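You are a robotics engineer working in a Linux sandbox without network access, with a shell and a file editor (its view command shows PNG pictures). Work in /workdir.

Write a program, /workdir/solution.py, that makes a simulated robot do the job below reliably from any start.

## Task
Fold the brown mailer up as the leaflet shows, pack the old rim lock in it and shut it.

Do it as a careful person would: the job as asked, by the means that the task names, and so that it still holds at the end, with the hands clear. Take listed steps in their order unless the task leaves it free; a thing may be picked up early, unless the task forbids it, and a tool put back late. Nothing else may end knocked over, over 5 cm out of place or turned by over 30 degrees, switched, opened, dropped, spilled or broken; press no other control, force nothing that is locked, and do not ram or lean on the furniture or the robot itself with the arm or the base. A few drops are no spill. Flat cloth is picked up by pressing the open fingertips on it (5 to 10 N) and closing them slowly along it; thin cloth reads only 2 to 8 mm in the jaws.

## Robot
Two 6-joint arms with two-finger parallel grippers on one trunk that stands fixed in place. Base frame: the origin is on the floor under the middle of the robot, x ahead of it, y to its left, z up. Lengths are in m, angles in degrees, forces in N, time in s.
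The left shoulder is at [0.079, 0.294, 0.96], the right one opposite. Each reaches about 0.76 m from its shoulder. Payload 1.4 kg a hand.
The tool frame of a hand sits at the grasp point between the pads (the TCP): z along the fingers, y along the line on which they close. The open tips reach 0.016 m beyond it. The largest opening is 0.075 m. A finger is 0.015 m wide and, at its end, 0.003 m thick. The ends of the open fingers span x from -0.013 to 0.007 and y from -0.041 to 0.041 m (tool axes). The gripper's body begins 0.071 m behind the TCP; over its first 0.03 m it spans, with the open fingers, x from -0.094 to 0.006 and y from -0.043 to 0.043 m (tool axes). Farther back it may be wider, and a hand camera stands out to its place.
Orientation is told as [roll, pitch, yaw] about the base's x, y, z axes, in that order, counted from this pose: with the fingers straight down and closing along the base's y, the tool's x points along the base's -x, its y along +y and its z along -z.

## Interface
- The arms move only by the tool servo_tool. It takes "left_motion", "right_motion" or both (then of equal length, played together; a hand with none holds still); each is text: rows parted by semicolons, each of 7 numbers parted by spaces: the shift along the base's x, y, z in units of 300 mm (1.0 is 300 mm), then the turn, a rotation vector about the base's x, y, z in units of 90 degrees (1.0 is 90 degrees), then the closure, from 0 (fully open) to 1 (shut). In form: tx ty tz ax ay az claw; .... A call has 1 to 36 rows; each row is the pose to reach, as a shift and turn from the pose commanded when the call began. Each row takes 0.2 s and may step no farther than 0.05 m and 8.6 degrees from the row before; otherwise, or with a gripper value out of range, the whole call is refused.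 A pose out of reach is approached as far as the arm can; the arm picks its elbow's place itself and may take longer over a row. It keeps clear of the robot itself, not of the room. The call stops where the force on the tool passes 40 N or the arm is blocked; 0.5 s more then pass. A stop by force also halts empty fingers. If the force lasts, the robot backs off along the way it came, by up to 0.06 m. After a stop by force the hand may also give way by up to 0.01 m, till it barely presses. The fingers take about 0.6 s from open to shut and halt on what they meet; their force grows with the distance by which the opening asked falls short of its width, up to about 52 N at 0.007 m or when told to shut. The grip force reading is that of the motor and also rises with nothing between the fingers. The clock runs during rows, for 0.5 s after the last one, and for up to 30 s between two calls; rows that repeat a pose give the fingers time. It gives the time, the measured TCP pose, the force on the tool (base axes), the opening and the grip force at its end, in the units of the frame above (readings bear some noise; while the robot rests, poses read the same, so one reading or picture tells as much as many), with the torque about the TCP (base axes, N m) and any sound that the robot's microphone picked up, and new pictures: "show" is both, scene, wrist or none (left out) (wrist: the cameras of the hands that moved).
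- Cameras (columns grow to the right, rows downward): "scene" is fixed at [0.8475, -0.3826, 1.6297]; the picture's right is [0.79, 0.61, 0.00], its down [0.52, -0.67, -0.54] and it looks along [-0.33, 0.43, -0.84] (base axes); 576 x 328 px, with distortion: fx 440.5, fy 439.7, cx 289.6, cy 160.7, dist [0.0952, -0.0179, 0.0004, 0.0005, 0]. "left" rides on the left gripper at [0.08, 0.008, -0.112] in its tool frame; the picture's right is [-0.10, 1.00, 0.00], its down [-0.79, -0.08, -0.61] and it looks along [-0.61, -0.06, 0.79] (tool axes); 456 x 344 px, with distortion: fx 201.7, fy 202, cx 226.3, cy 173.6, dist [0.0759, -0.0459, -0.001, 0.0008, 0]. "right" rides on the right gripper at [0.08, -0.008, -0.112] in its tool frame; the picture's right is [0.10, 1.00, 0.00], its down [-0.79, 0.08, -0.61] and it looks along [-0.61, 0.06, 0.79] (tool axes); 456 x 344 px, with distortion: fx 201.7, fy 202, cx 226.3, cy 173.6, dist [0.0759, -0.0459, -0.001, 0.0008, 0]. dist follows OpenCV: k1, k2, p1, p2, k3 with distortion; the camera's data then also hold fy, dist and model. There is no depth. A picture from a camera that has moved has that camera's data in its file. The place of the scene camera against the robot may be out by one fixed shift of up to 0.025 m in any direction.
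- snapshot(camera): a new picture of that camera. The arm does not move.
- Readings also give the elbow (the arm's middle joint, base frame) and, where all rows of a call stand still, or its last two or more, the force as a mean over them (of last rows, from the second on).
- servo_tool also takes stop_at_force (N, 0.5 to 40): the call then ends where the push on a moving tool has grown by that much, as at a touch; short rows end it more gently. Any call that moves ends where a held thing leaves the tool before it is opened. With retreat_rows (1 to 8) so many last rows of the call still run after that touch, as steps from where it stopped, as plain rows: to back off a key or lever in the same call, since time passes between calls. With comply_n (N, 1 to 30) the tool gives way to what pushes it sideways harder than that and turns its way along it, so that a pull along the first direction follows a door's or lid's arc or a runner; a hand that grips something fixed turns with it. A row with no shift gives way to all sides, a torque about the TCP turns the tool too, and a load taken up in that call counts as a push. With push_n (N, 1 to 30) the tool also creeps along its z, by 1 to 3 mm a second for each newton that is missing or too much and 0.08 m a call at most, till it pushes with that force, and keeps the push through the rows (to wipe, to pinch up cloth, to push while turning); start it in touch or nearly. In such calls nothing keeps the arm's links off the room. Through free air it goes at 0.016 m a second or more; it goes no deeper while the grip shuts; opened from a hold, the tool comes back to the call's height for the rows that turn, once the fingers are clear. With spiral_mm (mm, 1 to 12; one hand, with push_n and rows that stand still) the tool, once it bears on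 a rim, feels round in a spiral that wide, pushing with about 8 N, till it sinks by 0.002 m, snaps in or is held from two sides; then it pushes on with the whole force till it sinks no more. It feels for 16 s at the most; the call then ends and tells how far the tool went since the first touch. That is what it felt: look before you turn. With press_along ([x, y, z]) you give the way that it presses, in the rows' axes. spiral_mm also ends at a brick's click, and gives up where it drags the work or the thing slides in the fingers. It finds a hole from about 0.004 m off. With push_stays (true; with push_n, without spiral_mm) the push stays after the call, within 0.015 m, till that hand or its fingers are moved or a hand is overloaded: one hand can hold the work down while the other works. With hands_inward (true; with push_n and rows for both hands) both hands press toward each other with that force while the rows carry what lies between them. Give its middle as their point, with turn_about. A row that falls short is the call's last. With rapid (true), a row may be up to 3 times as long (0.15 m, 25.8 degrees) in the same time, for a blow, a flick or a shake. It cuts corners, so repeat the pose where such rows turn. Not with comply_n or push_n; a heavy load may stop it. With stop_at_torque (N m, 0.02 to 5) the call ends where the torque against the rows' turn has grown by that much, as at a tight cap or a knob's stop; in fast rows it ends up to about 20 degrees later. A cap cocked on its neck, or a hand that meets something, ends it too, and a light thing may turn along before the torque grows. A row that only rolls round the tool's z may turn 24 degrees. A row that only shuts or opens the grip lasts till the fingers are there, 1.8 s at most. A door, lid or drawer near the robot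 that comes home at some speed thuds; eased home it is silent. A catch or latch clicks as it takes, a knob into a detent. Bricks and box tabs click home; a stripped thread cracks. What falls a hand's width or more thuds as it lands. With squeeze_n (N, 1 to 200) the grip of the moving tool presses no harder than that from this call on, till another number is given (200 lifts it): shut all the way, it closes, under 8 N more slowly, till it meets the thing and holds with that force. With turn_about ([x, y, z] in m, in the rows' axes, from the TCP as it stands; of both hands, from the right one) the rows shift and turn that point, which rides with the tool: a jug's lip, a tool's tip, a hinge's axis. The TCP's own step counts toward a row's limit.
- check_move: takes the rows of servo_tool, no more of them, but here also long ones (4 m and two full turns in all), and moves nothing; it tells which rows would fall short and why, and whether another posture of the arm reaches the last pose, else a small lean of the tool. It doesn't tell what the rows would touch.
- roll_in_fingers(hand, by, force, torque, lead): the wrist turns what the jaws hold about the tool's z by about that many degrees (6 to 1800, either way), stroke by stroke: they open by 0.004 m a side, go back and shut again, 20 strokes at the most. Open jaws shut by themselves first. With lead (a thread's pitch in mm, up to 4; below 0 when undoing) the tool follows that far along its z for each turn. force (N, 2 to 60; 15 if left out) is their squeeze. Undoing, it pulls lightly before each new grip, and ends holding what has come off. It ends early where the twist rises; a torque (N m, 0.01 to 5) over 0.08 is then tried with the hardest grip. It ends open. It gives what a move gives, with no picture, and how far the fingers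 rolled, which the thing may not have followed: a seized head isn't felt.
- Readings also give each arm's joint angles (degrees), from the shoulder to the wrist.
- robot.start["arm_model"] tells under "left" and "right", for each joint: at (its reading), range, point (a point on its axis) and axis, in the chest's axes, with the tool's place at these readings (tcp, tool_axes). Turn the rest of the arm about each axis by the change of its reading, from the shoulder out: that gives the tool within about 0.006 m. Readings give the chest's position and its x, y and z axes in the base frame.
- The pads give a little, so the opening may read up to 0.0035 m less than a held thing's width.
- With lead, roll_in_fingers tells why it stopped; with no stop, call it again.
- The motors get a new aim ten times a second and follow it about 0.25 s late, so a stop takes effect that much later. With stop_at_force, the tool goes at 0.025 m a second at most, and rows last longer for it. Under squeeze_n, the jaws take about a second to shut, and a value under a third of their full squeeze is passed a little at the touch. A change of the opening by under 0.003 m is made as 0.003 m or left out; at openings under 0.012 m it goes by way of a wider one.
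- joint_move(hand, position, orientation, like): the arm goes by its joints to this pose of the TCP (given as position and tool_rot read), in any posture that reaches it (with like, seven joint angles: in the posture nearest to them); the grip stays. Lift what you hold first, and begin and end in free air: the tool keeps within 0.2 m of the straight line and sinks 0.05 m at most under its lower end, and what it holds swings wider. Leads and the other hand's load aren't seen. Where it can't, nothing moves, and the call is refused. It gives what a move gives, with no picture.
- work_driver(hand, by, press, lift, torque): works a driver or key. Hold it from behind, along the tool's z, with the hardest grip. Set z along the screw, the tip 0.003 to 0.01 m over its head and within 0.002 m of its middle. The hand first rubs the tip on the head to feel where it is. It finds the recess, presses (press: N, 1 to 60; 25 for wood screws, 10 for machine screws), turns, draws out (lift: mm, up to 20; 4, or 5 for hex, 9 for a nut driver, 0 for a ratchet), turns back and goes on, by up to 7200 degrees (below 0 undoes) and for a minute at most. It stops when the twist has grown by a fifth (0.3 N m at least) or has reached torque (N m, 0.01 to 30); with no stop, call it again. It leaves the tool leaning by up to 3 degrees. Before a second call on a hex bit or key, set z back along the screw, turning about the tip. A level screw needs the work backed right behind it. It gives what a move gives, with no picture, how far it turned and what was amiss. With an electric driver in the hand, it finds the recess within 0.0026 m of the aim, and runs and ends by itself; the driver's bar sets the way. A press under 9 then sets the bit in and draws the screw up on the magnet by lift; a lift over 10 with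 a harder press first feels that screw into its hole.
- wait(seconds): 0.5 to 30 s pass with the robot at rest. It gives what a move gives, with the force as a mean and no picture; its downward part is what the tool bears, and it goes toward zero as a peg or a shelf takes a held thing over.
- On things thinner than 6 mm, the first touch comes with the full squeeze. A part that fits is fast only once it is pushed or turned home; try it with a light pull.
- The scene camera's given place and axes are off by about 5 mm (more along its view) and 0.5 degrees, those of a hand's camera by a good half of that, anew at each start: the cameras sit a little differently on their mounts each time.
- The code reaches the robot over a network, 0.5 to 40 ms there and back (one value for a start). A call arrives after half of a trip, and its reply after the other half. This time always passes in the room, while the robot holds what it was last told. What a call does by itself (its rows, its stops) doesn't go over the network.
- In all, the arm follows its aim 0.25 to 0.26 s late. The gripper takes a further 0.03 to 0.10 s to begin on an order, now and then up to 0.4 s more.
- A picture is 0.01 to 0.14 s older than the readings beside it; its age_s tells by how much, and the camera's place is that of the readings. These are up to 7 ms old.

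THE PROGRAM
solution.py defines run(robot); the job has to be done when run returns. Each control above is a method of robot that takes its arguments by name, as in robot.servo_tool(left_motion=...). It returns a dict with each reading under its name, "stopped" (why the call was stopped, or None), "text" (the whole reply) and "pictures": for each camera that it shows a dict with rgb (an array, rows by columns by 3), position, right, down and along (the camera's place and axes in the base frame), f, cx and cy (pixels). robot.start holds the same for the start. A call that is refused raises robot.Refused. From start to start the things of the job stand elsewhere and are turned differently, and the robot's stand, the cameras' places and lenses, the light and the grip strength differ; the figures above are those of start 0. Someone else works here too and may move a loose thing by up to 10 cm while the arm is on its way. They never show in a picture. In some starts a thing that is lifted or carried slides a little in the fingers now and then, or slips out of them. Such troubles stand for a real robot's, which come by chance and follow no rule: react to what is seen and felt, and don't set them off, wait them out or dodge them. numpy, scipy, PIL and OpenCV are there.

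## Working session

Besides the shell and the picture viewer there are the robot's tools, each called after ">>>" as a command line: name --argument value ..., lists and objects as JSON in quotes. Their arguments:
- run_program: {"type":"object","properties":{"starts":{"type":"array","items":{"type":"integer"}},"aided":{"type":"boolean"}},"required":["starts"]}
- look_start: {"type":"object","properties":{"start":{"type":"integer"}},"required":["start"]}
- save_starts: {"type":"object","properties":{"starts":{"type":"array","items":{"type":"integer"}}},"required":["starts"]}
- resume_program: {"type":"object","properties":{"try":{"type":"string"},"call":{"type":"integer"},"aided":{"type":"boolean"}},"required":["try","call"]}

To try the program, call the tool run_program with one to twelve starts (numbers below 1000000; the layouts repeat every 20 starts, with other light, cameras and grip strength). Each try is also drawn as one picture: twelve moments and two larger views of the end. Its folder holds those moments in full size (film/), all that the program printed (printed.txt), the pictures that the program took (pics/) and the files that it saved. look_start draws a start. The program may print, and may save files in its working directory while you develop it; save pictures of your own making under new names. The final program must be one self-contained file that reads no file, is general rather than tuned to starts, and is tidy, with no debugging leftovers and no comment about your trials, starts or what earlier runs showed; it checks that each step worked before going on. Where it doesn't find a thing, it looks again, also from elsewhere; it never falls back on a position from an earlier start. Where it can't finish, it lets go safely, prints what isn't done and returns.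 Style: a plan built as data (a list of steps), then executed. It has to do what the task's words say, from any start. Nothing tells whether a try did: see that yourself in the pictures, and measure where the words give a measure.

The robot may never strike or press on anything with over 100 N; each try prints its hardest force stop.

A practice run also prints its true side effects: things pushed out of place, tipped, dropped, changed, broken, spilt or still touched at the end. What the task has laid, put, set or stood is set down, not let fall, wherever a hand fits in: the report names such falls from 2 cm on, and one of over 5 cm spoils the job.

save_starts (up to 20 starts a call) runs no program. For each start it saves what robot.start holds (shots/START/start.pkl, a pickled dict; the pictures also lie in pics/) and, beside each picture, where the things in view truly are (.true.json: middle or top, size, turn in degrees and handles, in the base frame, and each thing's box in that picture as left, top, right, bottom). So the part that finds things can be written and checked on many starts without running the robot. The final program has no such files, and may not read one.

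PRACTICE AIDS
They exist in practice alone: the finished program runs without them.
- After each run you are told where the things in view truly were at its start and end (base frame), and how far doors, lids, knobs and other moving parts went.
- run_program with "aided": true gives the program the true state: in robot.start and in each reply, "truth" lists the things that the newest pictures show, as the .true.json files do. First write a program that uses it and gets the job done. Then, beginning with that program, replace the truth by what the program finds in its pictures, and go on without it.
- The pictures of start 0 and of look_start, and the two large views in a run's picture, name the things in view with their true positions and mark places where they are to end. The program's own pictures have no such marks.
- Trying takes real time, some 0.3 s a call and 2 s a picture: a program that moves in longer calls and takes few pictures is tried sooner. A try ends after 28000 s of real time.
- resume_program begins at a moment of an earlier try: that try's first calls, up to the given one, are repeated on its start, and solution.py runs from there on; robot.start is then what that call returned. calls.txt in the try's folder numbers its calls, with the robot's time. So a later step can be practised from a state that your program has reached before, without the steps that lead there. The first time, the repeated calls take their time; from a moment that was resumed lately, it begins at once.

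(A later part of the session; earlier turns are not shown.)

```bash
cd /workdir; cat src/plan.py src/moves.py
```

```text
# ---------------------------------------------------------------- planning

AMPLE, ENOUGH = 25.0, 8.0
STEPS, LEG = (0.025, 0.025, 15.0), 0.06
NEIGHBOURS = [(1, 0, 0), (-1, 0, 0), (0, 1, 0), (0, -1, 0), (0, 0, 1), (0, 0, -1)]
LENS, SIGHT = np.array([0.08, 0, -0.112]), np.array([-0.34, 0, 0.94])
GAZES = np.array([hand(camera, lean, toward) for camera in range(0, 360, 30) for lean in (0, 15, 30, 45)
                  for toward in range(0, 360 if lean else 1, 30)])


def footprint(*half):
    """Points on the table within an outline, of which one half is given in mm."""
    return spread(both(*half), 50) / 1000 + (0, 0, TABLE)


BASE = footprint((88, -49), (88, 49))
WHOLE = footprint((110, -97), (193, -45), (193, 45), (131, 80), (116, 173), (73, 236))
WALLED = footprint((131, -65), (193, -45), (193, 45), (131, 80))
TRAY = footprint((92, -55), (105, 90))


class Option:
    """One way for a hand to do its part: waypoints in the frame of a thing, and how much less it is liked.

    A hand that holds the mailer `keeps` some creases at these angles."""

    def __init__(self, ways, cost=0.0, **keeps):
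        self.ways, self.cost, self.keeps = ways, cost, keeps
        picks = np.unique(np.linspace(0, len(ways) - 1, 9).round().astype(int))
        self.keys, self.below = [ways[k] for k in picks], [way for way in ways if way.at[2] < 0]

    def mirror(self, x=1, y=1):
        return Option([way.mirror(x, y) for way in self.ways], self.cost)


class Grasp:
    """The options of each hand that takes part in sliding the mailer, and whether they can turn it.

    The mailer `follows` this share of the hands' way along x, along y and in yaw."""

    def __init__(self, hands, cost, turns=True, follows=(1, 1, 1)):
        self.hands = {arm: tuple(options) for arm, options in hands.items()}
        self.cost, self.turns, self.follows = cost, turns, follows


def smoothed(route):
    """The poses of a route with its corners rounded."""
    route = np.array(route)
    route[:, 2] = np.unwrap(route[:, 2], period=360)
    for _ in range(3):
        route[1:-1] = (route[:-2] + 2 * route[1:-1] + route[2:]) / 4
    return route


def off_line(points, a, b):
    """How far points lie from the line of sight from a to b."""
    along = np.clip(((points - a) * (b - a)).sum(-1, keepdims=True) / ((b - a) ** 2).sum(-1, keepdims=True), 0, 1)
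    return np.linalg.norm(points - a - along * (b - a), axis=-1)


def spare(arm, ways, poses, card):
    """Room in mm between an arm at these waypoints, with what it may hold, and the mailer at each of the poses."""
    at = (limbs(arm, *stack(ways)) - (poses * (1, 1, 0))[:, None, None]) @ spin(2, poses[:, 2])[:, None]
    gaps = cKDTree(card).query(at, distance_upper_bound=0.1)[0] - np.maximum(RADII, 0.055)
    return np.minimum(1000 * gaps.min((1, 2)), AMPLE)


def bettered(best, *columns):
    """Row by row the better of two tables, whose first column is the score."""
    rows = np.column_stack(np.broadcast_arrays(*columns))
    return np.where(rows[:, :1] > best[:, :1], rows, best)


class Planner:
    """Finds where the mailer must lie, and which hand does what, for a step to be within reach."""

    def __init__(self, edge, blocks):
        self.edge, self.blocks = edge, blocks

    def inside(self, points):
        """How far points lie from the table's edge, in mm."""
        return 1000 * (points[..., :2] @ self.edge[:2] - self.edge[2])

    def toll(self, poses, shape):
        """How much it is disliked that the mailer lies near other things, under the robot or over the table's edge."""
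        points, over = placed(shape, poses), -self.inside(placed(BASE, poses)).min(-1)
        gaps = [1000 * block.distance(points).min(-1) for block in self.blocks] + [1000 * points[..., 0].min(-1) - 100]
        toll = np.maximum(15 - np.array(gaps), 0).sum(0) / 2 + np.maximum(over + 5, 0) / 10
        return toll + np.maximum(over - 40, 0) + np.maximum(45 - self.inside(points.mean(1)), 0)

    def grid(self, pose):
        """Poses all over the reachable table, with `pose` among them, and its index."""
        lines = [at + step * np.arange(math.ceil((low - at) / step), math.ceil((high - at) / step))
                 for at, step, low, high in zip(pose, STEPS, np.minimum(pose, (0.22, -0.25, pose[2] - 180)),
                                                np.maximum(pose + 1e-6, (0.6, 0.46, pose[2] + 179)))]
        index = tuple(np.abs(line - at).argmin() for line, at in zip(lines, pose))
        return np.stack(np.meshgrid(*lines, indexing='ij'), -1), index

    def trips(self, pose, shape, grasps, most=180):
        """The poses that the mailer can be slid to, what that costs, and a function that gives a trip's first leg."""
        grid, start = self.grid(pose)
        poses = grid.reshape(-1, 3)
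        tolls = self.toll(poses, shape)
        near = np.flatnonzero((tolls < 10 + tolls.reshape(grid.shape[:3])[start]) & (np.abs(poses[:, 2] - pose[2]) <= most))
        best = functools.cache(lambda arm, options: self.holds(arm, options, poses[near]).max(0))
        margins = np.array([np.min([best(*pair) for pair in grasp.hands.items()], 0) for grasp in grasps])
        toll = np.full((len(grasps), len(poses)), np.inf, np.float32)
        toll[:, near] = np.where(margins > 0, 0.5 + np.maximum(15 - margins, 0) / 5 + tolls[near] / 2, np.inf)
        toll = toll.reshape(-1, *grid.shape[:3])
        change, turning = np.array([(6 + grasp.cost, 0 if grasp.turns else np.inf) for grasp in grasps],
                                   np.float32).T[..., None, None, None]
        change = np.where(np.isfinite(toll), change, np.inf)
        cost, loose = np.full_like(toll, np.inf), np.full(grid.shape[:3], np.inf, np.float32)
        loose[start] = 0
        for _ in range(80):
            wide = np.pad(cost, ((0, 0), (1, 1), (1, 1), (0, 0)), constant_values=np.inf)
            before = np.minimum.reduce([wide[:, 2:, 1:-1], wide[:, :-2, 1:-1], wide[:, 1:-1, 2:], wide[:, 1:-1, :-2],
                                        np.roll(cost, 1, 3) + turning, np.roll(cost, -1, 3) + turning, loose + change])
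            if np.array_equal(cost, before + toll):
                break
            cost = before + toll
            loose = np.minimum(loose, cost.min(0))

        def first_leg(index, goal):
            at = np.unravel_index(index, loose.shape)
            while True:
                k, route = cost[(slice(None), *at)].argmin(), [goal]
                while True:
                    steps = [(at[0] + i, at[1] + j, (at[2] + n) % loose.shape[2]) for i, j, n in NEIGHBOURS
                             if 0 <= at[0] + i < loose.shape[0] and 0 <= at[1] + j < loose.shape[1]
                             and (grasps[k].turns or not n)]
                    step = min(steps, key=lambda entry: cost[k][entry])
                    if loose[at] + change[k][at] <= cost[k][step]:
                        break
                    at = step
                    route.insert(0, grid[at])
                if at == start:
                    return self.along(grasps[k], smoothed([pose, *(route[1:] or route)]))
                goal = grid[at]

        return poses, cost.min(0).ravel(), first_leg

    def along(self, grasp, route):
        """The options of a grasp that take the mailer farthest along a route, the hands' route, and where it gets to."""
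        route[:, 2] = route[:, 2] if grasp.turns else route[0, 2]
        route = np.array([np.interp(np.arange(0, len(route) - 0.9, 0.5), range(len(route)), line) for line in route.T]).T
        led = route[0] + (route - route[0]) / grasp.follows
        tips = [options[0].ways[-1].point for options in grasp.hands.values()]
        slip = 1000 * np.linalg.norm(placed(tips, led) - placed(tips, route), axis=-1).max(-1)
        holds = [[(option, margins) for option, margins in zip(options, self.holds(arm, options, led))]
                 for arm, options in grasp.hands.items()]
        ranked = []
        for options, margins in (zip(*choice) for choice in itertools.product(*holds)):
            least = np.where(slip < 36, np.min(margins, 0), -99)
            if len(options) > 1 and least[0] > -5:
                ends = (stack(option.ways[::3], led) for option in options)
                least = np.minimum(least, arms_apart(*ends).min(-1))
            least = np.minimum.accumulate(np.minimum(least, AMPLE))
            ranked.append((5 * (least > 0).sum() + least.mean() - sum(option.cost for option in options), options, least))
        _, options, least = max(ranked, key=lambda entry: entry[0])
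        last = max((least > -3).sum() - 1, 1)
        return dict(zip(grasp.hands, options)), led[last:0:-2][::-1], route[last]

    def margins(self, arm, options, poses):
        near = np.hypot(poses[:, 0] - 0.06, poses[:, 1] - 0.3 * SIDE[arm]) < 0.8
        margins = np.full((len(options), len(poses)), -99.0)
        if near.any():
            margins[:, near] = [np.minimum(room(arm, option.keys + option.below, poses[near], self.blocks),
                                           self.off_edge(option.below, poses[near])) for option in options]
        return margins

    def off_edge(self, ways, poses):
        """Room in mm between the table's edge and fingers that reach below the table top."""
        if not ways:
            return np.inf
        at = placed(balls(HULL[:2], *stack(ways)).reshape(-1, 3), poses)
        out = -self.inside(at)
        return (np.hypot(np.maximum(out, 0), 1000 * np.maximum(at[..., 2] - TABLE, 0)) - np.tile((15, 20), len(ways))).min(-1)

    def holds(self, arm, options, poses):
        """Like `margins`, but fingers that press down must also be over the table."""
        ends = [option.ways[-1] for option in options]
        over = self.inside(placed([way.point for way in ends], poses)).T
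        return np.minimum(self.margins(arm, options, poses), over - [[way.gap / 2 if way.push[2] else -99] for way in ends])

    def rank(self, work, hold, poses):
        """For each pose the best (score, margin, working arm, its option, the other arm's option if it holds)."""
        best = np.full((len(poses), 5), -999.0)
        clear = np.array([[apart(stack(a.keys), stack(b.ways[-1:])).min() + 5 for b in hold] or [AMPLE] for a in work])
        cost = np.add.outer([a.cost for a in work], [b.cost for b in hold] or [0])
        for side, arm in enumerate(SIDE):
            one = self.margins(arm, work, poses)
            two = self.holds(OTHER[arm], hold, poses) if hold else [AMPLE]
            for i, j in itertools.product(range(len(work)), range(len(two))):
                least = np.minimum(np.minimum(one[i], two[j]), min(clear[i, j], AMPLE))
                some = np.flatnonzero((least - cost[i, j] > best[:, 0]) & (least > -5))
                least = least[some]
                if hold and len(some):
                    ends = stack(work[i].keys[::2], poses[some]), stack(hold[j].ways[-1:], poses[some])
                    least = np.minimum(least, arms_apart(*ends[::SIDE[arm]]).min(-1) + 5)
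                best[some] = bettered(best[some], least - cost[i, j], least, side, i, j)
        return best

    def rank_transfer(self, takes, source, puts, poses, card):
        """Like `rank`, for one hand that takes a thing at `source` and puts it down, held alike, in the mailer."""
        best = np.full((len(poses), 5), -999.0)
        for (side, arm), (j, take) in itertools.product(enumerate(SIDE), enumerate(takes)):
            reach = min(room(arm, take.ways, source, self.blocks)[0], AMPLE)
            if reach > -5:
                clear = np.minimum(spare(arm, [way.on(source) for way in take.ways[::2]], poses, card), reach)
                for i in (j, j ^ 1):
                    least = np.minimum(room(arm, puts[i].ways, poses, self.blocks), clear)
                    best = bettered(best, least - take.cost, least, side, i, j)
        return best

    def rank_drag(self, options, source, goal, poses, card):
        """Like `rank`, for one hand that drags a thing from `source` to `goal`, clear of the mailer."""
        best, ends = np.full((len(poses), 5), -999.0), np.array([source, source + LEG * unit(goal - source)])
        reach = np.array([self.margins(arm, options, ends).min(-1) for arm in SIDE])
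        for side, i in np.argwhere(reach >= min(reach.max() - 3, AMPLE)):
            ways = [options[i].ways[2].on(pose) for pose in np.linspace(source, goal, 3)]
            least = spare(list(SIDE)[side], ways, poses, card) + min(reach[side, i] + 10, 0) * 99
            best = bettered(best, least - options[i].cost, least, side, i, 0)
        return best

    def clearance(self, arm, q, other, card):
        """Room in mm round an arm with joint angles q, given the other hand's pose and points on the mailer."""
        tcp, axes = forward(arm, q)[:2]
        at = limbs(arm, tcp, axes)
        gaps = [block.distance(at) for block in self.blocks]
        gaps += [np.where(self.inside(at) > -60, at[..., 2] - TABLE, 1), card.query(at, distance_upper_bound=0.2)[0]]
        return np.minimum.reduce([1000 * (np.min(gaps, 0) - RADII).min(-1), margin(arm, tcp, axes) + 25,
                                  arms_apart(*((tcp, axes), other)[::SIDE[arm]]) - 25])

    def route(self, arm, a, b, other, card):
        """Joint angles along a free way from a to b, and the least room on it."""
        card, random, t = cKDTree(card), np.random.default_rng(0), np.linspace(0, 1, 25)[:, None]
        shapes = np.stack([3 * t * (1 - t) ** 2, 3 * t * t * (1 - t)])
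        allowance = np.maximum(35 - self.clearance(arm, np.array([a, b]), other, card), 0) * np.hstack([1 - t, t]) ** 6
        bends, best = np.zeros((1, 2, 1, 6)), (-np.inf,)
        for scatter in (30, 30, 20, 12, 6, 0):
            paths = a + (b - a) * t + (bends * shapes).sum(1)
            least = np.minimum(self.clearance(arm, paths, other, card) + allowance.sum(1), 30).min(-1)
            score = least - np.abs(np.diff(paths, axis=1)).sum((1, 2)) / 40
            k = score.argmax()
            best = max(best, (score[k], least[k], paths[k], bends[k]), key=lambda entry: entry[0])
            if best[1] >= 30 and not best[3].any():
                break
            bends = best[3] + random.normal(0, scatter, (120, 2, 1, 6))
        return best[2], best[1]

    def perches(self, arm, target, others, card, scene):
        """Joint angles with which the hand's camera sees a point, and how well each keeps out of the way."""
        axes, far = np.repeat(GAZES, 3, 0), np.tile([[0.31], [0.38], [0.45]], (len(GAZES), 1))
        tcp = target - far * (axes @ SIGHT) - axes @ LENS
        some = (margin(arm, tcp, axes) > 12) & ((axes @ SIGHT)[:, 2] < -0.55)
        tcp, axes, tall, card = tcp[some], axes[some], card[card[:, 2] > target[2] + 0.04], cKDTree(card)
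        q, lens = inverse(arm, tcp, axes)[0], (tcp + axes @ LENS)[:, None]
        least = np.min([self.clearance(arm, q, other, card) for other in zip(*others)], 0)
        sight = off_line(limbs(OTHER[arm], others[0][0], others[1][0]), lens, target).min(-1, initial=0.15)
        shade = off_line(limbs(arm, tcp, axes), scene, target).min(-1, initial=0.17)
        screen = off_line(tall, lens, target).min(-1, initial=0.05) * (target[2] == TABLE)
        return q, 3 * np.minimum(least - 35, 0) + 200 * (sight + shade + 4 * screen)


# ---------------------------------------------------------------- the hands' moves, in the mailer's frame

FLIPS = (1, -1)
SET = 6.0


def lifted(way, by=70):
    return way.slack().by(0, 0, by)


def lift_edge(u, hinge, radius, angles, axes, moment=190, depth=10, insist=0):
    """The flat of the fingers carries the free edge of a panel up, as it turns about a crease along u."""
    return [Way((u, hinge - radius * c + depth, radius * s - 5 - 1.3 * depth), axes, np.array([0, s, c]) * moment / radius,
                insist=insist) for c, s in zip(*cs(angles))]


def push_round(u, hinge, radius, angles, axes, moment=190, height=1.5, insist=0):
    """The fingertips push a panel round a crease along u."""
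    return [Way((u, hinge - radius * c - 4 * s, height + radius * s - 4 * c), axes, np.array([0, s, c]) * moment / radius,
                insist=insist) for c, s in zip(*cs(angles))]


def eased(ways):
    """Back along these waypoints, just clear of the card as it springs after the fingers."""
    return [way.slack().by(*unit(way.push) * -8) for way in ways[::-1]]


def pin(way, force, cost, **keeps):
    return Option([lifted(way, 90), lifted(way, 12), way, way.but(push=(0, 0, -force))], cost, **keeps)


def press(places, v, force, toward, leans, sways=(10, 30, -15)):
    """Ways to pin the card to the table with the fingertips, their flat lying along the creases."""
    return [pin(Way((u, v, 3), blade(toward, lean, flip, sway)), force, abs(sway - 10) / 20 + k, base=0)
            for u in places for k, lean in enumerate(leans) for flip in FLIPS for sway in sways]


def fingertip(u, v, force=8):
    """Ways to press on a flat thing with the shut fingers, so that it follows the hand over the table."""
    return [pin(Way((u, v, 3), hand(camera, sway, camera + 180)), force, abs(sway - 15) / 10)
            for camera in range(0, 360, 45) for sway in (10, 25, 38, -15)]


def slides():
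    """One hand only shifts the flat blank; it takes two, far apart, to turn it. It lags behind the fingers."""
    left, right, lid, middle = fingertip(-120, 0), fingertip(120, 0), fingertip(0, 160), fingertip(0, 0, 12)
    pairs = (left, right), (lid, right), (left, lid), (lid, middle), (middle, lid)
    return ([Grasp({arm: options}, 2, False, (0.78, 0.78, 1)) for arm in SIDE for options in (middle, lid)]
            + [Grasp(dict(zip(SIDE, pair)), 2 + k, True, (0.75, 0.75, 0.62)) for k, pair in enumerate(pairs)])


def pinch(places, force=0, lowest=15):
    """Ways to take the front wall between the fingers and to hold it upright, pressing down with a force."""
    options = []
    for u, flip, (sway, z) in itertools.product(places, FLIPS, ((10, 15), (30, 15), (-10, 15), (-20, 28), (42, 28))):
        z = max(z, lowest)
        breadth = (48 - z) * np.tan(np.radians([-max(sway, 0), 45 - sway])) + (-7, 5)
        if np.abs(u + flip * breadth).max() < 74:
            way = Way((u, FRONT - 5, z), blade(90, 0, flip, sway))
            wide, cost = way.but(gap=OPEN), abs(sway - 15) / 10 + (z - lowest) / 3
            options.append(Option([wide.by(0, 0, 90 - z), wide, way, way.but(push=(0, 0, -force))], cost, front=90))
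    return options


def tows(lowest):
    return [Grasp({arm: [option]}, option.cost) for arm in SIDE for option in pinch((25, -25, 45, -45), 0, lowest)]


def front_grips(side, force=6):
    """Pinches that leave one side of the mailer free."""
    return pinch((-25 * side, -44 * side, -58 * side), force)


def tipped(way, side, angle=13):
    return way.slack().about((-END * side, 0, 0), (0, -angle * side, 0))


def tipping_grips(side):
    options = front_grips(side, 10)
    for option in options:
        option.keys.append(tipped(option.ways[-1], side))
    return options


def from_below(places):
    """The ways in under the front wall, where it overhangs the table's edge."""
    for u, lean, flip, sway in itertools.product(places, (45, 32), FLIPS, (10, 25, -10, -25, 40)):
        axes, cost = blade(90, lean, flip, sway), abs(sway - 10) / 20 + (45 - lean) / 2
        above = Way((u, -111, 50), blade(90, 20, flip, sway))
        yield u, [above, above.by(0, 0, -68), Way((u, -90, -20), axes)], axes, cost


def break_back_crease(places):
    options = []
    for u, ways, axes, cost in from_below(places):
        up = lift_edge(u, BACK, 146.5, (10, 20, 31), axes) + lift_edge(u, BACK, 146.5, [44], axes, insist=3)
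        options.append(Option(ways + up + eased(up[:3]) + [ways[0].by(0, 0, -35), ways[0]], cost))
    return options


def raise_front_wall(places):
    options = []
    for u, ways, axes, cost in from_below(places):
        over = push_round(u, FRONT, 37, (55, 75, 95, 115), axes, insist=7)
        ways += lift_edge(u, FRONT, 47.5, (10, 25), axes) + lift_edge(u, FRONT, 47.5, [42], axes, insist=5)
        ways += over[:-1] + [over[-1].but(stay=3)] + eased(over[:-1])
        options.append(Option(ways + [Way((u, -95, 35), axes), Way((u, -100, 70), axes)], cost))
    return options


def back_wall(places):
    """The fingers lift the lid by its edge, go down behind it, and push the wall itself far past square."""
    options = []
    for u, lean, flip, sway in itertools.product(places, (45, 30), FLIPS, (10, 30, -15)):
        axes = blade(90, lean, flip, sway)
        over = push_round(u, FRONT, 38, (35, 60, 85, 110, 130, 150), axes, insist=9)
        ways = [Way((u, -265, 110), axes), Way((u, -260, 13), axes)] + lift_edge(u, FRONT, 185, (14, 30, 47, 62), axes)
        ways += push_round(u, FRONT, 170, [76], axes) + [Way((u, -122, 125), axes), Way((u, -118, 14), axes, insist=3)]
        ways += [Way((u, -93, 11), axes, (0, 2, 2))] + over[:-1] + [over[-1].but(stay=2 * SET)] + eased(over[3:5])
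        ways += [Way((u, -70, 60), axes), Way((u, -115, 110), axes), Way((u, -135, 210), axes)]
        options.append(Option(ways, (45 - lean) / 10 + abs(sway - 10) / 20).mirror(y=-1))
    return options


def ear(side, end):
    """The shut fingers sweep an ear round its upright crease, far past square, so that it stays in."""
    shapes = [(180, 45, 1, 15), (160, 45, 1, 0), (200, 45, 1, 30), (180, 45, -1, 30), (135, 45, 1, -15)]
    if end == FRONT:
        shapes += [(180, 30, 1, 15), (160, 30, 1, 0), (135, 30, 1, -15), (200, 30, 1, 22)]
        start, angles = (112, -90, 16), (-45, 0, 35, 65, 95, 115, 132)
    else:
        shapes += [(200, 45, -1, 15)]
        start, angles = (100, -108, 16), (-72, -40, 0, 35, 65, 95, 115, 132)
    options = []
    for k, shape in enumerate(shapes):
        axes = blade(*shape)
        ways = [Way(start, axes).by(50, 0, 60), Way(start, axes)]
        for angle in angles:
            c, s = cs(angle)
            ways.append(Way((85 + 32 * c, FRONT + 32 * s, 16), axes, np.array([-s, c, 0]) * 1.5 * (angle > -10)))
        ways += [ways.pop().but(insist=4, stay=SET), ways[-1].slack().by(25, -5, 45), ways[-1].slack().by(80, 0, 85)]
        options.append(Option(ways, k / 4).mirror(side, 1 if end == FRONT else -1))
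    return options


def side_wall(side):
    """The fingers raise a side flap, roll its inner wall over, and squeeze the two walls together."""
    options = []
    for lean, sway in itertools.product((45, 30), (30, 20, 40)):
        def axes(now):
            return blade(90, now, 1, sway)
        ways = [Way((-15, -235, 80), axes(lean)), Way((-15, -215, 7), axes(lean)), Way((-15, -163, 7), axes(lean))]
        ways += lift_edge(0, -END, 102, (35, 50, 65), axes(lean), 110, 18)
        ways += push_round(0, -END, 86, (80, 92), axes(30), 110)
        for way, gap in zip(push_round(0, -END, 38, (120, 150, 180), axes(20), 110, 49.7), (0, 30, 52)):
            ways.append(way.but(gap=gap, finger=1))
        last = ways[-1]
        ways += [last.but(at=(0, -54, 36), axes=axes(10), push=(0, -2, -3)),
                 last.but(at=(0, -60, 20), axes=axes(0), push=(0, -2.5, -2))]
        ways.append(Way((0, -85, 24), axes(0)))
        options.append(Option([way.on((0, 0, 90)) for way in ways], (45 - lean) / 10 + abs(sway - 30) / 10).mirror(side))
    return options


def lock_grasp(flip, sway, floor=0.0, gap=OPEN):
    """Down onto the lock from above, the fingers closing across its width."""
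    way = Way((0, 0, floor + 4), blade(90, 0, flip, sway), gap=gap)
    return Option([way.by(0, 0, 75), way.by(0, 0, 30), way], abs(sway - 15) / 10)


def lid_pinch(places, force=6):
    """Ways to take the lid between the fingers from above and to hold it upright."""
    options = []
    for u, flip, sway in itertools.product(places, FLIPS, (10, 30, -10)):
        way = Way((u, BACK, 126), blade(90, 0, flip, sway))
        wide = way.by(0, 22, 0).but(gap=OPEN)
        options.append(Option([wide.by(0, 0, 85), wide, way, way.but(push=(0, 0, -force))], abs(sway - 15) / 10, lid=0))
    return options


def wing(side):
    return [Option([way.by(-8 * side, 0, 90).but(push=2 * way.push) for way in option.ways], option.cost)
            for option in ear(side, BACK)]


def on_lid(lid, tuck, along, out):
    """The point `along` the tuck flap from its crease (below 0: along the lid) and `out` from its middle plane."""
    (c, s), (fc, fs) = cs(lid), cs(lid + tuck * (along > 0))
    return np.array([0, BACK - 95.5 * s - along * fs + out * fc, 49.5 + 95.5 * c + along * fc + out * fs])


def kink_tuck():
    """The fingers take the tuck flap and turn it forward, leaning the lid back."""
    options = []
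    for flip, sway in itertools.product(FLIPS, (10, 25, -10, 40)):
        def at(lid, tuck, force=0):
            return Way(on_lid(lid, tuck, 10, 0), blade(90, lid + tuck, flip, sway), (0, 0, -force))
        wide, last = at(0, 0).but(gap=OPEN), at(-10, 66).but(gap=30)
        options.append(Option([wide.by(0, 0, 55), wide, at(0, 0), at(-10, 8, 3), at(-25, 45, 5), at(-38, 85, 4.5),
                               at(-46, 116, 4.5).but(insist=1, stay=3), at(-25, 90, 3), at(-8, 66), last, last.by(*last.axes[:, 2] * -50)],
                              abs(sway - 15) / 10))
    return options


def shut_lid():
    """One finger folds the tuck flap, the jaws hold it folded against the lid and lead it in behind the front wall."""
    options = []
    for flip, sway in itertools.product(FLIPS, (10, 25, -10, 40)):
        def at(lid, tuck, lean, inward=0.0, onward=0.0, gap=33):
            point = on_lid(lid, tuck, 30, 1.5)
            push = inward * unit([0, BACK, 49.5] - point) + onward * unit(on_lid(lid + 1, tuck, 30, 1.5) - point)
            return Way(point, blade(90, lean, flip, sway), push, gap, -flip, 6 * (tuck > 110))

        def upper(lid, lean, gap, force):
            c, s = cs(lid)
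            return Way(on_lid(lid, 0, -28, 1.5), blade(90, lean, flip, sway), (0, -force * c, -force * s), gap, flip)
        first, last = at(-9, 61, 5, gap=50), upper(90, 0, 55, 0)
        ways = [first.by(0, 0, 35), first.by(0, 5, 8), at(8, 68, 0, 0, 0.7, 42), at(22, 84, 0, 2, 1.8), at(22, 102, -3, 4, 1.8),
                at(24, 117, -6, 3.8, 1.5), at(32, 117, 2, 2.5, 2.8), at(40, 117, 10, 1.5, 3.8), at(50, 117, 20, 0.9, 4),
                at(60, 117, 30, 0.5, 3.9), at(70, 117, 40, 0.3, 3.1),
                upper(72, 5, 46, 3), upper(82, 0, 55, 4), upper(90, 0, 55, 6), last.by(0, 0, 25), last.by(0, 0, 80)]
        options.append(Option(ways, abs(sway - 15) / 10))
    return options
```

```bash
cd /workdir; cat src/job.py
```

```text
# ---------------------------------------------------------------- the job

FRICTION, LOCK_WEIGHT = 0.4, 4.0


class Step:
    """A line of the plan. Steps of one stage may come in any order.

    One hand does one of the `work` options while the other does one of the `hold` options. `leaves` gives the
    angles at which creases should then rest; the step is done once the first of them is seen to reach `least`."""

    def __init__(self, stage, name, play, shape, work, hold=(), least=0, leaves=None):
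        self.stage, self.name, self.play, self.shape, self.work, self.hold = stage, name, play, shape, work, hold
        self.least, self.leaves = least, leaves or {}

    def is_done(self, job):
        return job.mailer[next(iter(self.leaves))] >= self.least

    def rank(self, job, poses):
        return job.planner().rank(self.work, self.hold, poses)


class Fetch(Step):
    """The step that drags the lock to where a hand can take it."""

    def is_done(self, job):
        return job.packed or job.lock_reach(job.lock.pose[None])[0] >= ENOUGH

    def rank(self, job, poses):
        return job.planner(lock=False).rank_drag(self.work, job.lock.pose, job.lock_goal(), poses, job.mailer.own_cloud())


class Pack(Step):
    """The step that takes the lock with one of the `hold` options and sets it down with one of the `work` options."""

    def is_done(self, job):
        return job.packed

    def rank(self, job, poses):
        return job.planner(lock=False).rank_transfer(self.hold, job.lock.pose, self.work, poses, job.mailer.own_cloud())


class Job:
    def __init__(self, robot):
        self.robot, self.arms = robot, Arms(robot)
        self.eyes = Eyes(self.arms)
        self.mailer, self.lock, self.leaflet = Thing(blank()), Thing(LOCK, side=90, top=90), Thing(LEAFLET, face=63)
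        self.edge, self.packed, self.frame, self.sprung, self.busy = None, False, {}, {}, set()

    def planner(self, lock=True):
        blocks = [Block(self.leaflet.pose, *LEAFLET_SIZE)] + [Block(self.lock.pose, *LOCK_SIZE)] * (lock and not self.packed)
        return Planner(self.edge, blocks)

    # looking

    def survey(self):
        """Finds everything, then looks at the flat blank from several sides to learn how the arms are out of true."""
        views = [self.eyes.view(camera, self.robot.start['pictures'][camera]) for camera in CAMERAS]
        self.mailer.pose = search(views, 'brown', self.mailer, (0.42, 0.1, 0), (0.26, 0.42, 175), 0.025)[0]
        self.eyes.fit(views, self.mailer, self.doubt(30), rough=views)
        if max(cover(views, 'brown', self.mailer), default=0) < 0.8:
            raise Trouble('the mailer is not in sight')
        self.map_table(views)
        earlier = {arm: [self.arms.aim[arm].joints(arm)] for arm in SIDE}
        for _ in range(4):
            for arm in SIDE:
                self.perch(arm, unlike=earlier[arm])
                earlier[arm].append(self.arms.aim[arm].joints(arm))
            views += self.look(learn=True)
        for view in views:
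            view.stand = view.corrected(self.eyes.errors[CAMERAS.index(view.camera)])
        self.map_table(views[3:])

    def map_table(self, views):
        self.edge = table_edge(views, self.mailer.pose)
        along = np.degrees(np.arctan2(self.edge[1], self.edge[0])) - 90
        self.leaflet.pose = search(views, 'white', self.leaflet, (*self.mailer.pose[:2] + 0.35 * self.edge[:2], along),
                                   (0.35, 0.35, 45), 0.025, lambda poses: self.planner().inside(poses) > 300,
                                   self.mailer.shown())[0]
        self.spot_lock(views, (0.5, 0.05, 0), (0.33, 0.55, 85))

    def spot_lock(self, views, centre, spans):
        def on_table(poses):
            return (np.abs(self.planner().inside(poses) - 300) < 290) & (poses[:, 0] > 0.2)
        before, screens = self.lock.pose, self.leaflet.shown() + self.mailer.shown()[1:]
        self.lock.pose, score = search(views, 'iron', self.lock, centre, spans, 0.012, on_table, screens)
        if score > 0.18 and max(cover(views, 'iron', self.lock, screens), default=0) > 0.3:
            return True
        self.lock.pose = before
        return False

    def find_lock(self):
        """Looks for the lock where it was, then all over the table and from other places."""
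        for spot in (None, self.lock.pose[:2], self.mailer.pose[:2], (0.55, -0.15), (0.55, 0.15), (0.45, 0.4)):
            cameras = CAMERAS
            if spot is not None:
                cameras = 'scene', 'left' if spot[1] > 0 else 'right'
                self.perch(cameras[1], np.array([*spot, TABLE]))
            views = [self.eyes.view(camera) for camera in cameras]
            if self.spot_lock(views, self.lock.pose, (0.12, 0.12, 85)) or self.spot_lock(views, (0.5, 0.05, 0), (0.33, 0.55, 85)):
                return
        raise Trouble('the lock is not in sight')

    def doubt(self, shift=10):
        return np.r_[shift, shift, shift / 2.5, np.where(self.mailer.state[3:] == 0, 0.1, 5)]

    def middle(self):
        return self.mailer.cloud().mean(0)

    def look(self, watch=(), cameras=CAMERAS, learn=False, spans=(0.12, 0.12, 45)):
        """Brings the mailer's pose, and the angles of the creases to watch, up to date."""
        views, mailer = [self.eyes.view(camera) for camera in cameras], self.mailer
        maps = [(view, view.evidence(self.edge, self.leaflet, self.middle())) for view in views]
        usual, tries = mailer.state.copy(), []
        for pose in (mailer.pose, search(views, 'brown', mailer, mailer.pose, spans, 0.02)[0]):
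            mailer.state = usual.copy()
            mailer.pose = pose
            self.eyes.fit(views, mailer, self.doubt(), rough=views if learn else ())
            for name in [*watch] * 2:
                scan(maps, mailer, name, range(0, 30, 3) if name == 'base' else range(-60, 125, 6))
            tries.append((agreement(maps, mailer) - 1500 * len(tries), mailer.state, [view.play for view in views]))
        _, mailer.state, plays = max(tries, key=lambda entry: entry[0])
        for view, play in zip(views, plays):
            view.play = play
        self.eyes.fit(views, mailer, self.doubt(), rough=views if learn else (), learn=learn)
        if np.median(cover(views, 'brown', mailer) or [1]) < 0.65:
            mailer.state = usual
            raise Trouble('the mailer is not where it was')
        return views

    # moving

    def travel(self, arm, end, laden=False):
        """Through free air to a waypoint, round whatever is in the way."""
        other, card = self.arms.aim[OTHER[arm]], self.mailer.cloud()
        if laden:
            card = (card + lattice((-35, 35), (-35, 35), (0, 0), count=2)[::2, None]).reshape(-1, 3)
        planner = self.planner(lock=not laden)
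        path, least = planner.route(arm, self.arms.aim[arm].joints(arm), end.joints(arm), (other.tcp, other.axes), card)
        if least < -8:
            raise Trouble('no free way for the %s hand' % arm)
        ways = [end.holding(*forward(arm, q)[:2]) for q in path[2:-1:2]]
        self.arms.go({arm: ways + [end]}, step=45, swing=8, laden=laden)
        self.arms.settle(arm)

    def perch(self, arm, target=None, avoid=(), unlike=()):
        """Takes a hand out of the way, to where its camera sees the mailer or another target."""
        others, target = stack([self.arms.aim[OTHER[arm]], *avoid]), self.middle() if target is None else target
        scene = np.array(self.robot.start['pictures']['scene']['position'])
        q, score = self.planner().perches(arm, target, others, self.mailer.cloud(), scene)
        if len(unlike):
            score += np.linalg.norm((q[:, None] - unlike) * (1, 1, 1, 1, 1.5, 0.7), axis=-1).min(1) / 2
        else:
            score -= np.abs(q - self.arms.aim[arm].joints(arm)).max(1) / 6
        way = Way((280, 400 * SIDE[arm], 260), DOWN, gap=OPEN)
        self.travel(arm, way.holding(*forward(arm, q[score.argmax()])[:2]) if len(q) else way)

    def make_way(self, arm, ways):
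        """Sends the other hand elsewhere if this one would come near it."""
        other = self.arms.aim[OTHER[arm]]
        if not self.busy and arms_apart(*(stack(ways), (other.tcp, other.axes))[::SIDE[arm]]).min() < 55:
            self.perch(OTHER[arm], avoid=ways[::max(len(ways) // 5, 1)] + ways[-1:])

    def approach(self, arm, way):
        """Goes to a waypoint near the mailer, and takes the mailer's pose from there as this hand's frame."""
        before = self.mailer.pose
        self.travel(arm, way.on(before))
        self.look()
        self.frame[arm] = self.mailer.pose
        if math.dist(before[:2], self.mailer.pose[:2]) > 0.03 or abs(wrap(before[2] - self.mailer.pose[2])) > 12:
            raise Trouble('the mailer has moved')

    def do(self, paths, **options):
        """Runs through waypoints given in each hand's frame. Tells the worst miss at those that insist."""
        return self.arms.track({arm: [way.on(self.frame[arm]) for way in ([ways] if isinstance(ways, Way) else ways)]
                                for arm, ways in paths.items()}, **options)

    def take(self, arm, option, then=()):
        """Presses on the mailer or pinches a wall of it."""
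        above, near, at, firm = option.ways
        self.make_way(arm, [way.on(self.mailer.pose) for way in option.ways] + list(then))
        self.approach(arm, above)
        self.do({arm: near}, step=20)
        if near.gap > at.gap and not 0.8 < self.arms.grip(arm, 0, 40) < 7:
            raise Trouble('the fingers missed the card')
        self.do({arm: [at, firm]}, step=8)
        self.busy.add(arm)
        self.sprung = {name: self.mailer[name] for name in option.keeps}
        self.mailer.bend(option.keeps)

    def release(self, options):
        """Lets go of what these options hold, and takes the hands away."""
        self.arms.go({arm: self.arms.where(arm) for arm in options})
        for arm, option in options.items():
            if option.ways[1].gap:
                self.arms.grip(arm, option.ways[1].gap)
        self.do({arm: option.ways[1::-1] for arm, option in options.items()})
        self.mailer.bend(self.sprung)
        self.sprung, self.busy = {}, set()
        for arm in options:
            self.perch(arm)

    def drag(self, ways, route, load=0.0):
        """Takes each hand's waypoint along a route of poses, pushing on against the table's friction."""
        paths = {}
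        for arm, way in ways.items():
            path, drag = [way.on(pose) for pose in (self.frame[arm], *route)], FRICTION * (load - way.push[2])
            pushes = [way.push + drag * unit(b.at - a.at) for a, b in zip(path, path[1:])]
            paths[arm] = [each.but(push=push) for each, push in zip(path, pushes + pushes[-1:])]
            self.frame[arm] = route[-1]
        self.arms.go(paths, step=15 if drag else 25)
        for arm in paths if drag else ():
            self.arms.track({arm: [paths[arm][-1].but(insist=3)]}, within=4)

    def carry(self, options, route, end):
        """Slides the mailer along a route; empty and held by a wall, it is lifted a little."""
        ways = {arm: option.ways[-1] for arm, option in options.items()}
        for arm, option in options.items():
            self.take(arm, option, [ways[arm].on(pose) for pose in route])
        self.drag({arm: way.by(0, 0, 0 if way.push.any() or self.packed else 4) for arm, way in ways.items()},
                  route, LOCK_WEIGHT * self.packed)
        self.mailer.pose = end
        self.release(options)
        self.look(['base'] if 8 < self.mailer['back'] < 45 else [])

    def let_go(self):
        """Sets down what is carried, opens the hands and draws them clear."""
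        self.mailer.bend(self.sprung)
        self.sprung, self.busy = {}, set()
        for arm in SIDE:
            way, width = self.arms.where(arm), self.arms.width(arm)
            self.arms.aim[arm] = way = way.but(gap=self.arms.aim[arm].gap)
            with contextlib.suppress(Trouble):
                if width - way.gap > 40:
                    way = way.but(at=(*way.at[:2], 6))
                    self.arms.go({arm: way}, step=10, stop_at_force=12)
            with contextlib.suppress(Trouble):
                if way.at[2] < 200:
                    self.arms.go({arm: self.arms.where(arm)})
                    self.arms.grip(arm, min(width + 25 * (width > 0.8), OPEN))
                    back = self.arms.aim[arm].by(*way.axes[:, 2] * -30)
                    self.arms.go({arm: [back, back.by(0, 0, 60)]}, step=15)
        for arm in SIDE:
            with contextlib.suppress(Trouble):
                if self.edge is not None:
                    self.perch(arm)

    # choosing where to work

    def lock_reach(self, poses):
        return np.max([self.planner(lock=False).margins(arm, LOCK_GRASPS, poses) for arm in SIDE], (0, 1))

    def lock_goal(self):
        """The nearest place where a hand can take the lock, if possible by a way that is clear of the mailer."""
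        pose, (c, s) = self.lock.pose, cs(np.arange(0, 360, 15))
        shifts = np.concatenate([far * np.column_stack([c, s, 0 * c]) for far in np.arange(0.04, 0.3, 0.03)])
        spots = np.insert(np.linspace(pose, pose + shifts, 5)[1:, :, :2], 2, TABLE, -1)
        clear = np.clip(1000 * cKDTree(self.mailer.cloud()).query(spots)[0].min(0) - 75, -5, 0)
        score = np.minimum(self.lock_reach(pose + shifts), 35) + np.minimum(self.planner().inside(spots).min(0) - 70, 0)
        return pose + shifts[np.argmax(score + clear - 100 * np.linalg.norm(shifts, axis=1))]

    def station(self, steps):
        """Slides the mailer till a step of the first stage is within reach. Gives it, its arm and its options."""
        first = [step for step in steps if step.stage == steps[0].stage]
        for carries in range(10):
            rank, step = max(((step.rank(self, self.mailer.pose[None])[0], step) for step in first), key=lambda pair: pair[0][0])
            if rank[1] >= min(ENOUGH, 14 - 2 * carries):
                side, i, j = rank[2:].astype(int)
                return step, list(SIDE)[side], step.work[i], step.hold[j] if step.hold else None
            self.carry(*self.trip(steps))
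        raise Trouble('no place to work within reach')

    def trip(self, steps):
        """The first leg of a trip to where the first of the steps, and many of the next, are within reach."""
        if not self.packed:
            self.spot_lock([self.eyes.view(camera) for camera in CAMERAS], self.lock.pose, (0.12, 0.12, 85))
        planner, step, flat = self.planner(), steps[0], self.mailer['front'] < 45
        grasps = SLIDES if flat else HIGH_TOWS if self.packed else TOWS
        poses, cost, first_leg = planner.trips(self.mailer.pose, step.shape, grasps, 90 if flat else 180)
        some = np.flatnonzero(np.isfinite(cost))
        ranks = step.rank(self, poses[some])
        score = 2 * ranks[:, 0] - cost[some] - 3 * planner.toll(poses[some], step.shape)
        going = reached = ranks[:, 1] > ENOUGH
        if not (ranks[:, 1] > -5).any():
            raise Trouble('no place to work within reach')
        for before, later in zip(steps, steps[1:7]):
            going = reached if later.stage > before.stage else going
            within = going.copy()
            if going.any():
                within[going] = later.rank(self, poses[some[going]])[:, 1] > ENOUGH + 5
            score, reached = score + 12 * within, reached & within
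        index, goal = some[score.argmax()], poses[some[score.argmax()]]
        if ranks[score.argmax(), 1] < ENOUGH + 6:
            near = goal + lattice(*[(-500 * size, 500 * size) for size in STEPS], count=5)
            goal = near[np.argmax(2 * step.rank(self, near)[:, 0] - 3 * planner.toll(near, step.shape))]
        return first_leg(index, goal)

    # the steps

    def stroke(self, arm, ways, hold):
        """Runs through the waypoints while the holding hand, if it only presses, leans against their push."""
        firm = hold.ways[-1]
        share = np.array([0.6, 0.6, 0]) * (hold.ways[1].gap == firm.gap)
        return self.do({arm: ways, OTHER[arm]: [firm.but(push=firm.push - share * way.push) for way in ways]}, step=15)

    def fold(self, step, arm, work, hold):
        self.take(OTHER[arm], hold)
        self.approach(arm, work.ways[0])
        self.do({arm: work.ways[1]}, step=20)
        if self.stroke(arm, work.ways[2:], hold) > 14:
            raise Trouble('the card did not give way')
        self.finish(step, arm, hold)

    def finish(self, step, arm, hold=None, watch=True):
        """Takes the hands away, and sees how the creases have come to rest."""
        self.mailer.bend({name: angle for name, angle in step.leaves.items() if name not in self.sprung})
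        self.perch(arm)
        if hold:
            self.release({OTHER[arm]: hold})
        self.mailer.bend(step.leaves)
        self.look(step.leaves if watch else ())

    def roll(self, step, arm, work, hold):
        """Tips the mailer to get under a side flap, rolls the wall over, and presses it home."""
        other, firm, side = OTHER[arm], hold.ways[-1], np.sign(work.ways[0].at[0])
        self.take(other, hold)
        self.approach(arm, work.ways[0])
        if self.mailer[next(iter(step.leaves))] < 30:
            self.do({other: tipped(firm, side)})
            self.do({arm: work.ways[1:3]}, step=20)
            self.do({other: [tipped(firm, side, 2), firm]}, step=8)
            self.stroke(arm, work.ways[3:-1], hold)
        else:
            wide = work.ways[2].by(0, 0, 25).but(gap=62, finger=-work.ways[-2].finger)
            self.stroke(arm, [wide.by(30 * side, 0, 0), wide.by(-70 * side, 0, 0).but(push=(-3 * side, 0, 0), insist=4),
                              *work.ways[-4:-1]], hold)
        clicks, astride = self.arms.clicks, work.ways[-1].by(0, 0, 4)
        self.do({arm: astride})
        for squeeze in (6, 11, 17):
            self.arms.grip(arm, 0)
            wall, low = self.arms.where(arm).at[:2], astride.by(0, 0, -18).but(push=(0, 0, -3 - 1.2 * squeeze))
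            self.do({arm: astride.but(push=0.8 * low.push)}, dwell=3, squeeze_n=squeeze)
            self.do({arm: low}, step=3, dwell=3)
            self.do({arm: [low.slack().but(gap=14), astride.but(gap=18, insist=2)]}, dwell=2, squeeze_n=200)
            if self.arms.clicks > clicks:
                break
        top = astride.on(self.frame[arm]).but(at=(*wall - 3 * unit(wall - 1000 * self.frame[arm][:2]), 51))
        self.arms.go({arm: [top.but(gap=25).by(0, 0, 18), top.by(0, 0, 15)]}, dwell=3)
        self.arms.go({arm: [top, top.but(push=(0, 0, -10))]}, step=5, dwell=3)
        self.arms.go({arm: [top, top.by(0, 0, 50)]})
        self.finish(step, arm, hold, watch=self.arms.clicks == clicks)

    def pack(self, step, arm, put, grasp):
        """Lifts the lock by its sides and sets it down on the floor of the tray."""
        self.reach_lock(arm, grasp.ways)
        self.do({arm: grasp.ways}, step=20)
        if abs(self.arms.grip(arm, 0) - 1000 * LOCK_SIZE[1]) > 6:
            raise Trouble('the fingers missed the lock')
        above, *down = [way.but(gap=0, push=(0, 0, LOCK_WEIGHT)) for way in put.ways]
        self.do({arm: grasp.ways[0].but(gap=0, push=above.push)}, step=20, laden=True)
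        self.travel(arm, above.on(self.mailer.pose), laden=True)
        self.look()
        self.frame[arm] = self.mailer.pose
        self.do({arm: above.but(insist=3)}, laden=True)
        self.do({arm: down + [down[-1].slack()]}, step=10, laden=True)
        if self.arms.where(arm).at[2] > 22 or self.arms.width(arm) < 45:
            raise Trouble('the lock did not go down into the tray')
        self.arms.grip(arm, put.ways[-1].gap)
        self.do({arm: put.ways[0]}, step=20)
        self.lock.pose = self.mailer.pose
        self.check_lock()
        self.perch(arm)
        self.look()

    def check_lock(self):
        self.find_lock()
        u, v, _ = spin(2, -self.mailer.pose[2]) @ (self.lock.state[:3] - self.mailer.state[:3])
        self.packed = abs(u) < 45 and abs(v) < 30

    def reach_lock(self, arm, ways):
        """Goes to the first waypoint over the lock, and takes the lock's pose from there as this hand's frame."""
        before = self.lock.pose
        self.make_way(arm, [way.on(pose) for way in ways for pose in (before, self.mailer.pose)])
        self.travel(arm, lifted(ways[0], 30).on(before))
        if not self.spot_lock([self.eyes.view(arm)], before, (0.03, 0.03, 20)):
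            raise Trouble('the lock has moved')
        self.frame[arm] = self.lock.pose

    def fetch(self, step, arm, work, _):
        """Drags the lock a little nearer with a fingertip."""
        leg = LEG * unit(self.lock_goal() - self.lock.pose)
        self.reach_lock(arm, work.ways)
        self.do({arm: work.ways}, step=10)
        self.drag({arm: work.ways[-1]}, [self.lock.pose + leg], LOCK_WEIGHT)
        self.lock.pose = self.lock.pose + leg
        self.release({arm: work})

    def kink(self, step, arm, work, _):
        self.make_way(arm, [way.on(self.mailer.pose) for way in work.ways])
        self.approach(arm, work.ways[0])
        self.do({arm: work.ways[1]}, step=15)
        if not 0.8 < self.arms.grip(arm, 0) < 7:
            raise Trouble('the fingers missed the tuck flap')
        self.do({arm: work.ways[3:-2]}, step=10)
        self.arms.grip(arm, work.ways[-2].gap)
        self.do({arm: work.ways[-1]}, step=15)
        self.finish(step, arm)

    def shut(self, step, arm, work, _):
        self.make_way(arm, [way.on(self.mailer.pose) for way in work.ways])
        self.approach(arm, work.ways[0])
        for way in work.ways[1:5]:
            self.do({arm: way}, step=12)
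        if self.do({arm: work.ways[5:11]}, step=12) > 10:
            raise Trouble('the lid did not follow')
        for way in work.ways[11:]:
            self.do({arm: way}, step=12, dwell=2)
        self.finish(step, arm)

    # the plan

    def pending(self, plan):
        return [step for step in plan if not step.is_done(self)]

    def work_off(self, plan):
        """Does the first step that is not done, again and again, till none is left or one keeps failing."""
        tries = collections.Counter()
        while steps := self.pending(plan):
            tries[steps[0], len(steps)] += 1
            if tries[steps[0], len(steps)] > (9 if isinstance(steps[0], Fetch) else 4):
                return
            try:
                self.attempt(plan, steps, tries[steps[0], len(steps)] > 1)
            except Trouble as trouble:
                print(f'{steps[0].name}: {trouble}')
                self.let_go()

    def attempt(self, plan, steps, again):
        """Does one step, after a new look if it is a second try or the lock's turn."""
        if again:
            self.look([name for step in steps if step.stage == steps[0].stage for name in step.leaves], spans=(0.2, 0.2, 80))
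        if not steps[0].leaves:
            self.check_lock()
        if steps := self.pending(plan):
            step, arm, work, hold = self.station(steps)
            step.play(self, step, arm, work, hold)


SLIDES, TOWS, HIGH_TOWS = slides(), tows(15), tows(31)
NUDGES = [pin(Way((0, 0, 20), hand(toward + camera, lean, toward)), 10, lean / 20) for toward in range(0, 360, 30)
          for camera, lean in ((180, 20), (90, 20), (270, 20), (180, 40), (90, 40), (270, 40), (90, 55), (270, 55))]
SWAYS = list(itertools.product((15, 5, 25, 35, 45), FLIPS))
LOCK_GRASPS = [lock_grasp(flip, sway) for sway, flip in SWAYS]

PLAN = [
    Step(1, 'break the back crease', Job.fold, WHOLE, break_back_crease((40, -40)), press((30, -30), 64, 8, 270, (20, 0, 40)),
         7, {'back': 15, 'base': 0}),
    Step(2, 'raise the front wall', Job.fold, WHOLE, raise_front_wall((40, -40)), press((30, -30), 16, 20, 270, (20, 0, 40)),
         45, {'front': 64, 'base': 8}),
    Step(3, 'raise the back wall', Job.fold, WHOLE, back_wall((30, -30)), press((30, -30), -18, 18, 90, (35,)),
         65, {'back': 89, 'base': 0, 'lid': -21, 'left back ear': -42, 'right back ear': -42}),
    *(Step(4, f'fold the {half} {end} ear in', Job.fold, WALLED, ear(side, v), front_grips(side),
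           60, {f'{half} {end} ear': 90})
      for end, v in (('back', BACK), ('front', FRONT)) for half, side in HALVES.items()),
    *(Step(5, f'roll the {half} side wall over', Job.roll, WALLED, side_wall(side), tipping_grips(side),
           72, {f'{half} outer': 90, f'{half} top': 91, f'{half} inner': 88, 'front': 90})
      for half, side in HALVES.items()),
    Fetch(6, 'bring the lock within reach', Job.fetch, TRAY, NUDGES),
    Pack(7, 'pack the lock', Job.pack, TRAY, [lock_grasp(flip, sway, 3, 64) for sway, flip in SWAYS], LOCK_GRASPS),
    *(Step(8, f'fold the {half} wing in', Job.fold, TRAY, wing(side), lid_pinch((-25 * side, -45 * side)),
           72, {f'{half} wing': 91, 'lid': -9})
      for half, side in HALVES.items()),
    Step(9, 'fold the tuck flap', Job.kink, TRAY, kink_tuck(), (), 40, {'tuck': 61, 'lid': -9}),
    Step(10, 'shut the lid', Job.shut, TRAY, shut_lid(), (), 83, {'lid': 91, 'tuck': 88}),
]


def run(robot):
    job = Job(robot)
    try:
        job.survey()
        job.work_off(PLAN)
    except Trouble as trouble:
        print(trouble)
        job.let_go()
    undone = [step.name for step in job.pending(PLAN)]
    print('Not done: ' + ', '.join(undone) if undone else 'The lock is packed and the mailer is shut.')
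```

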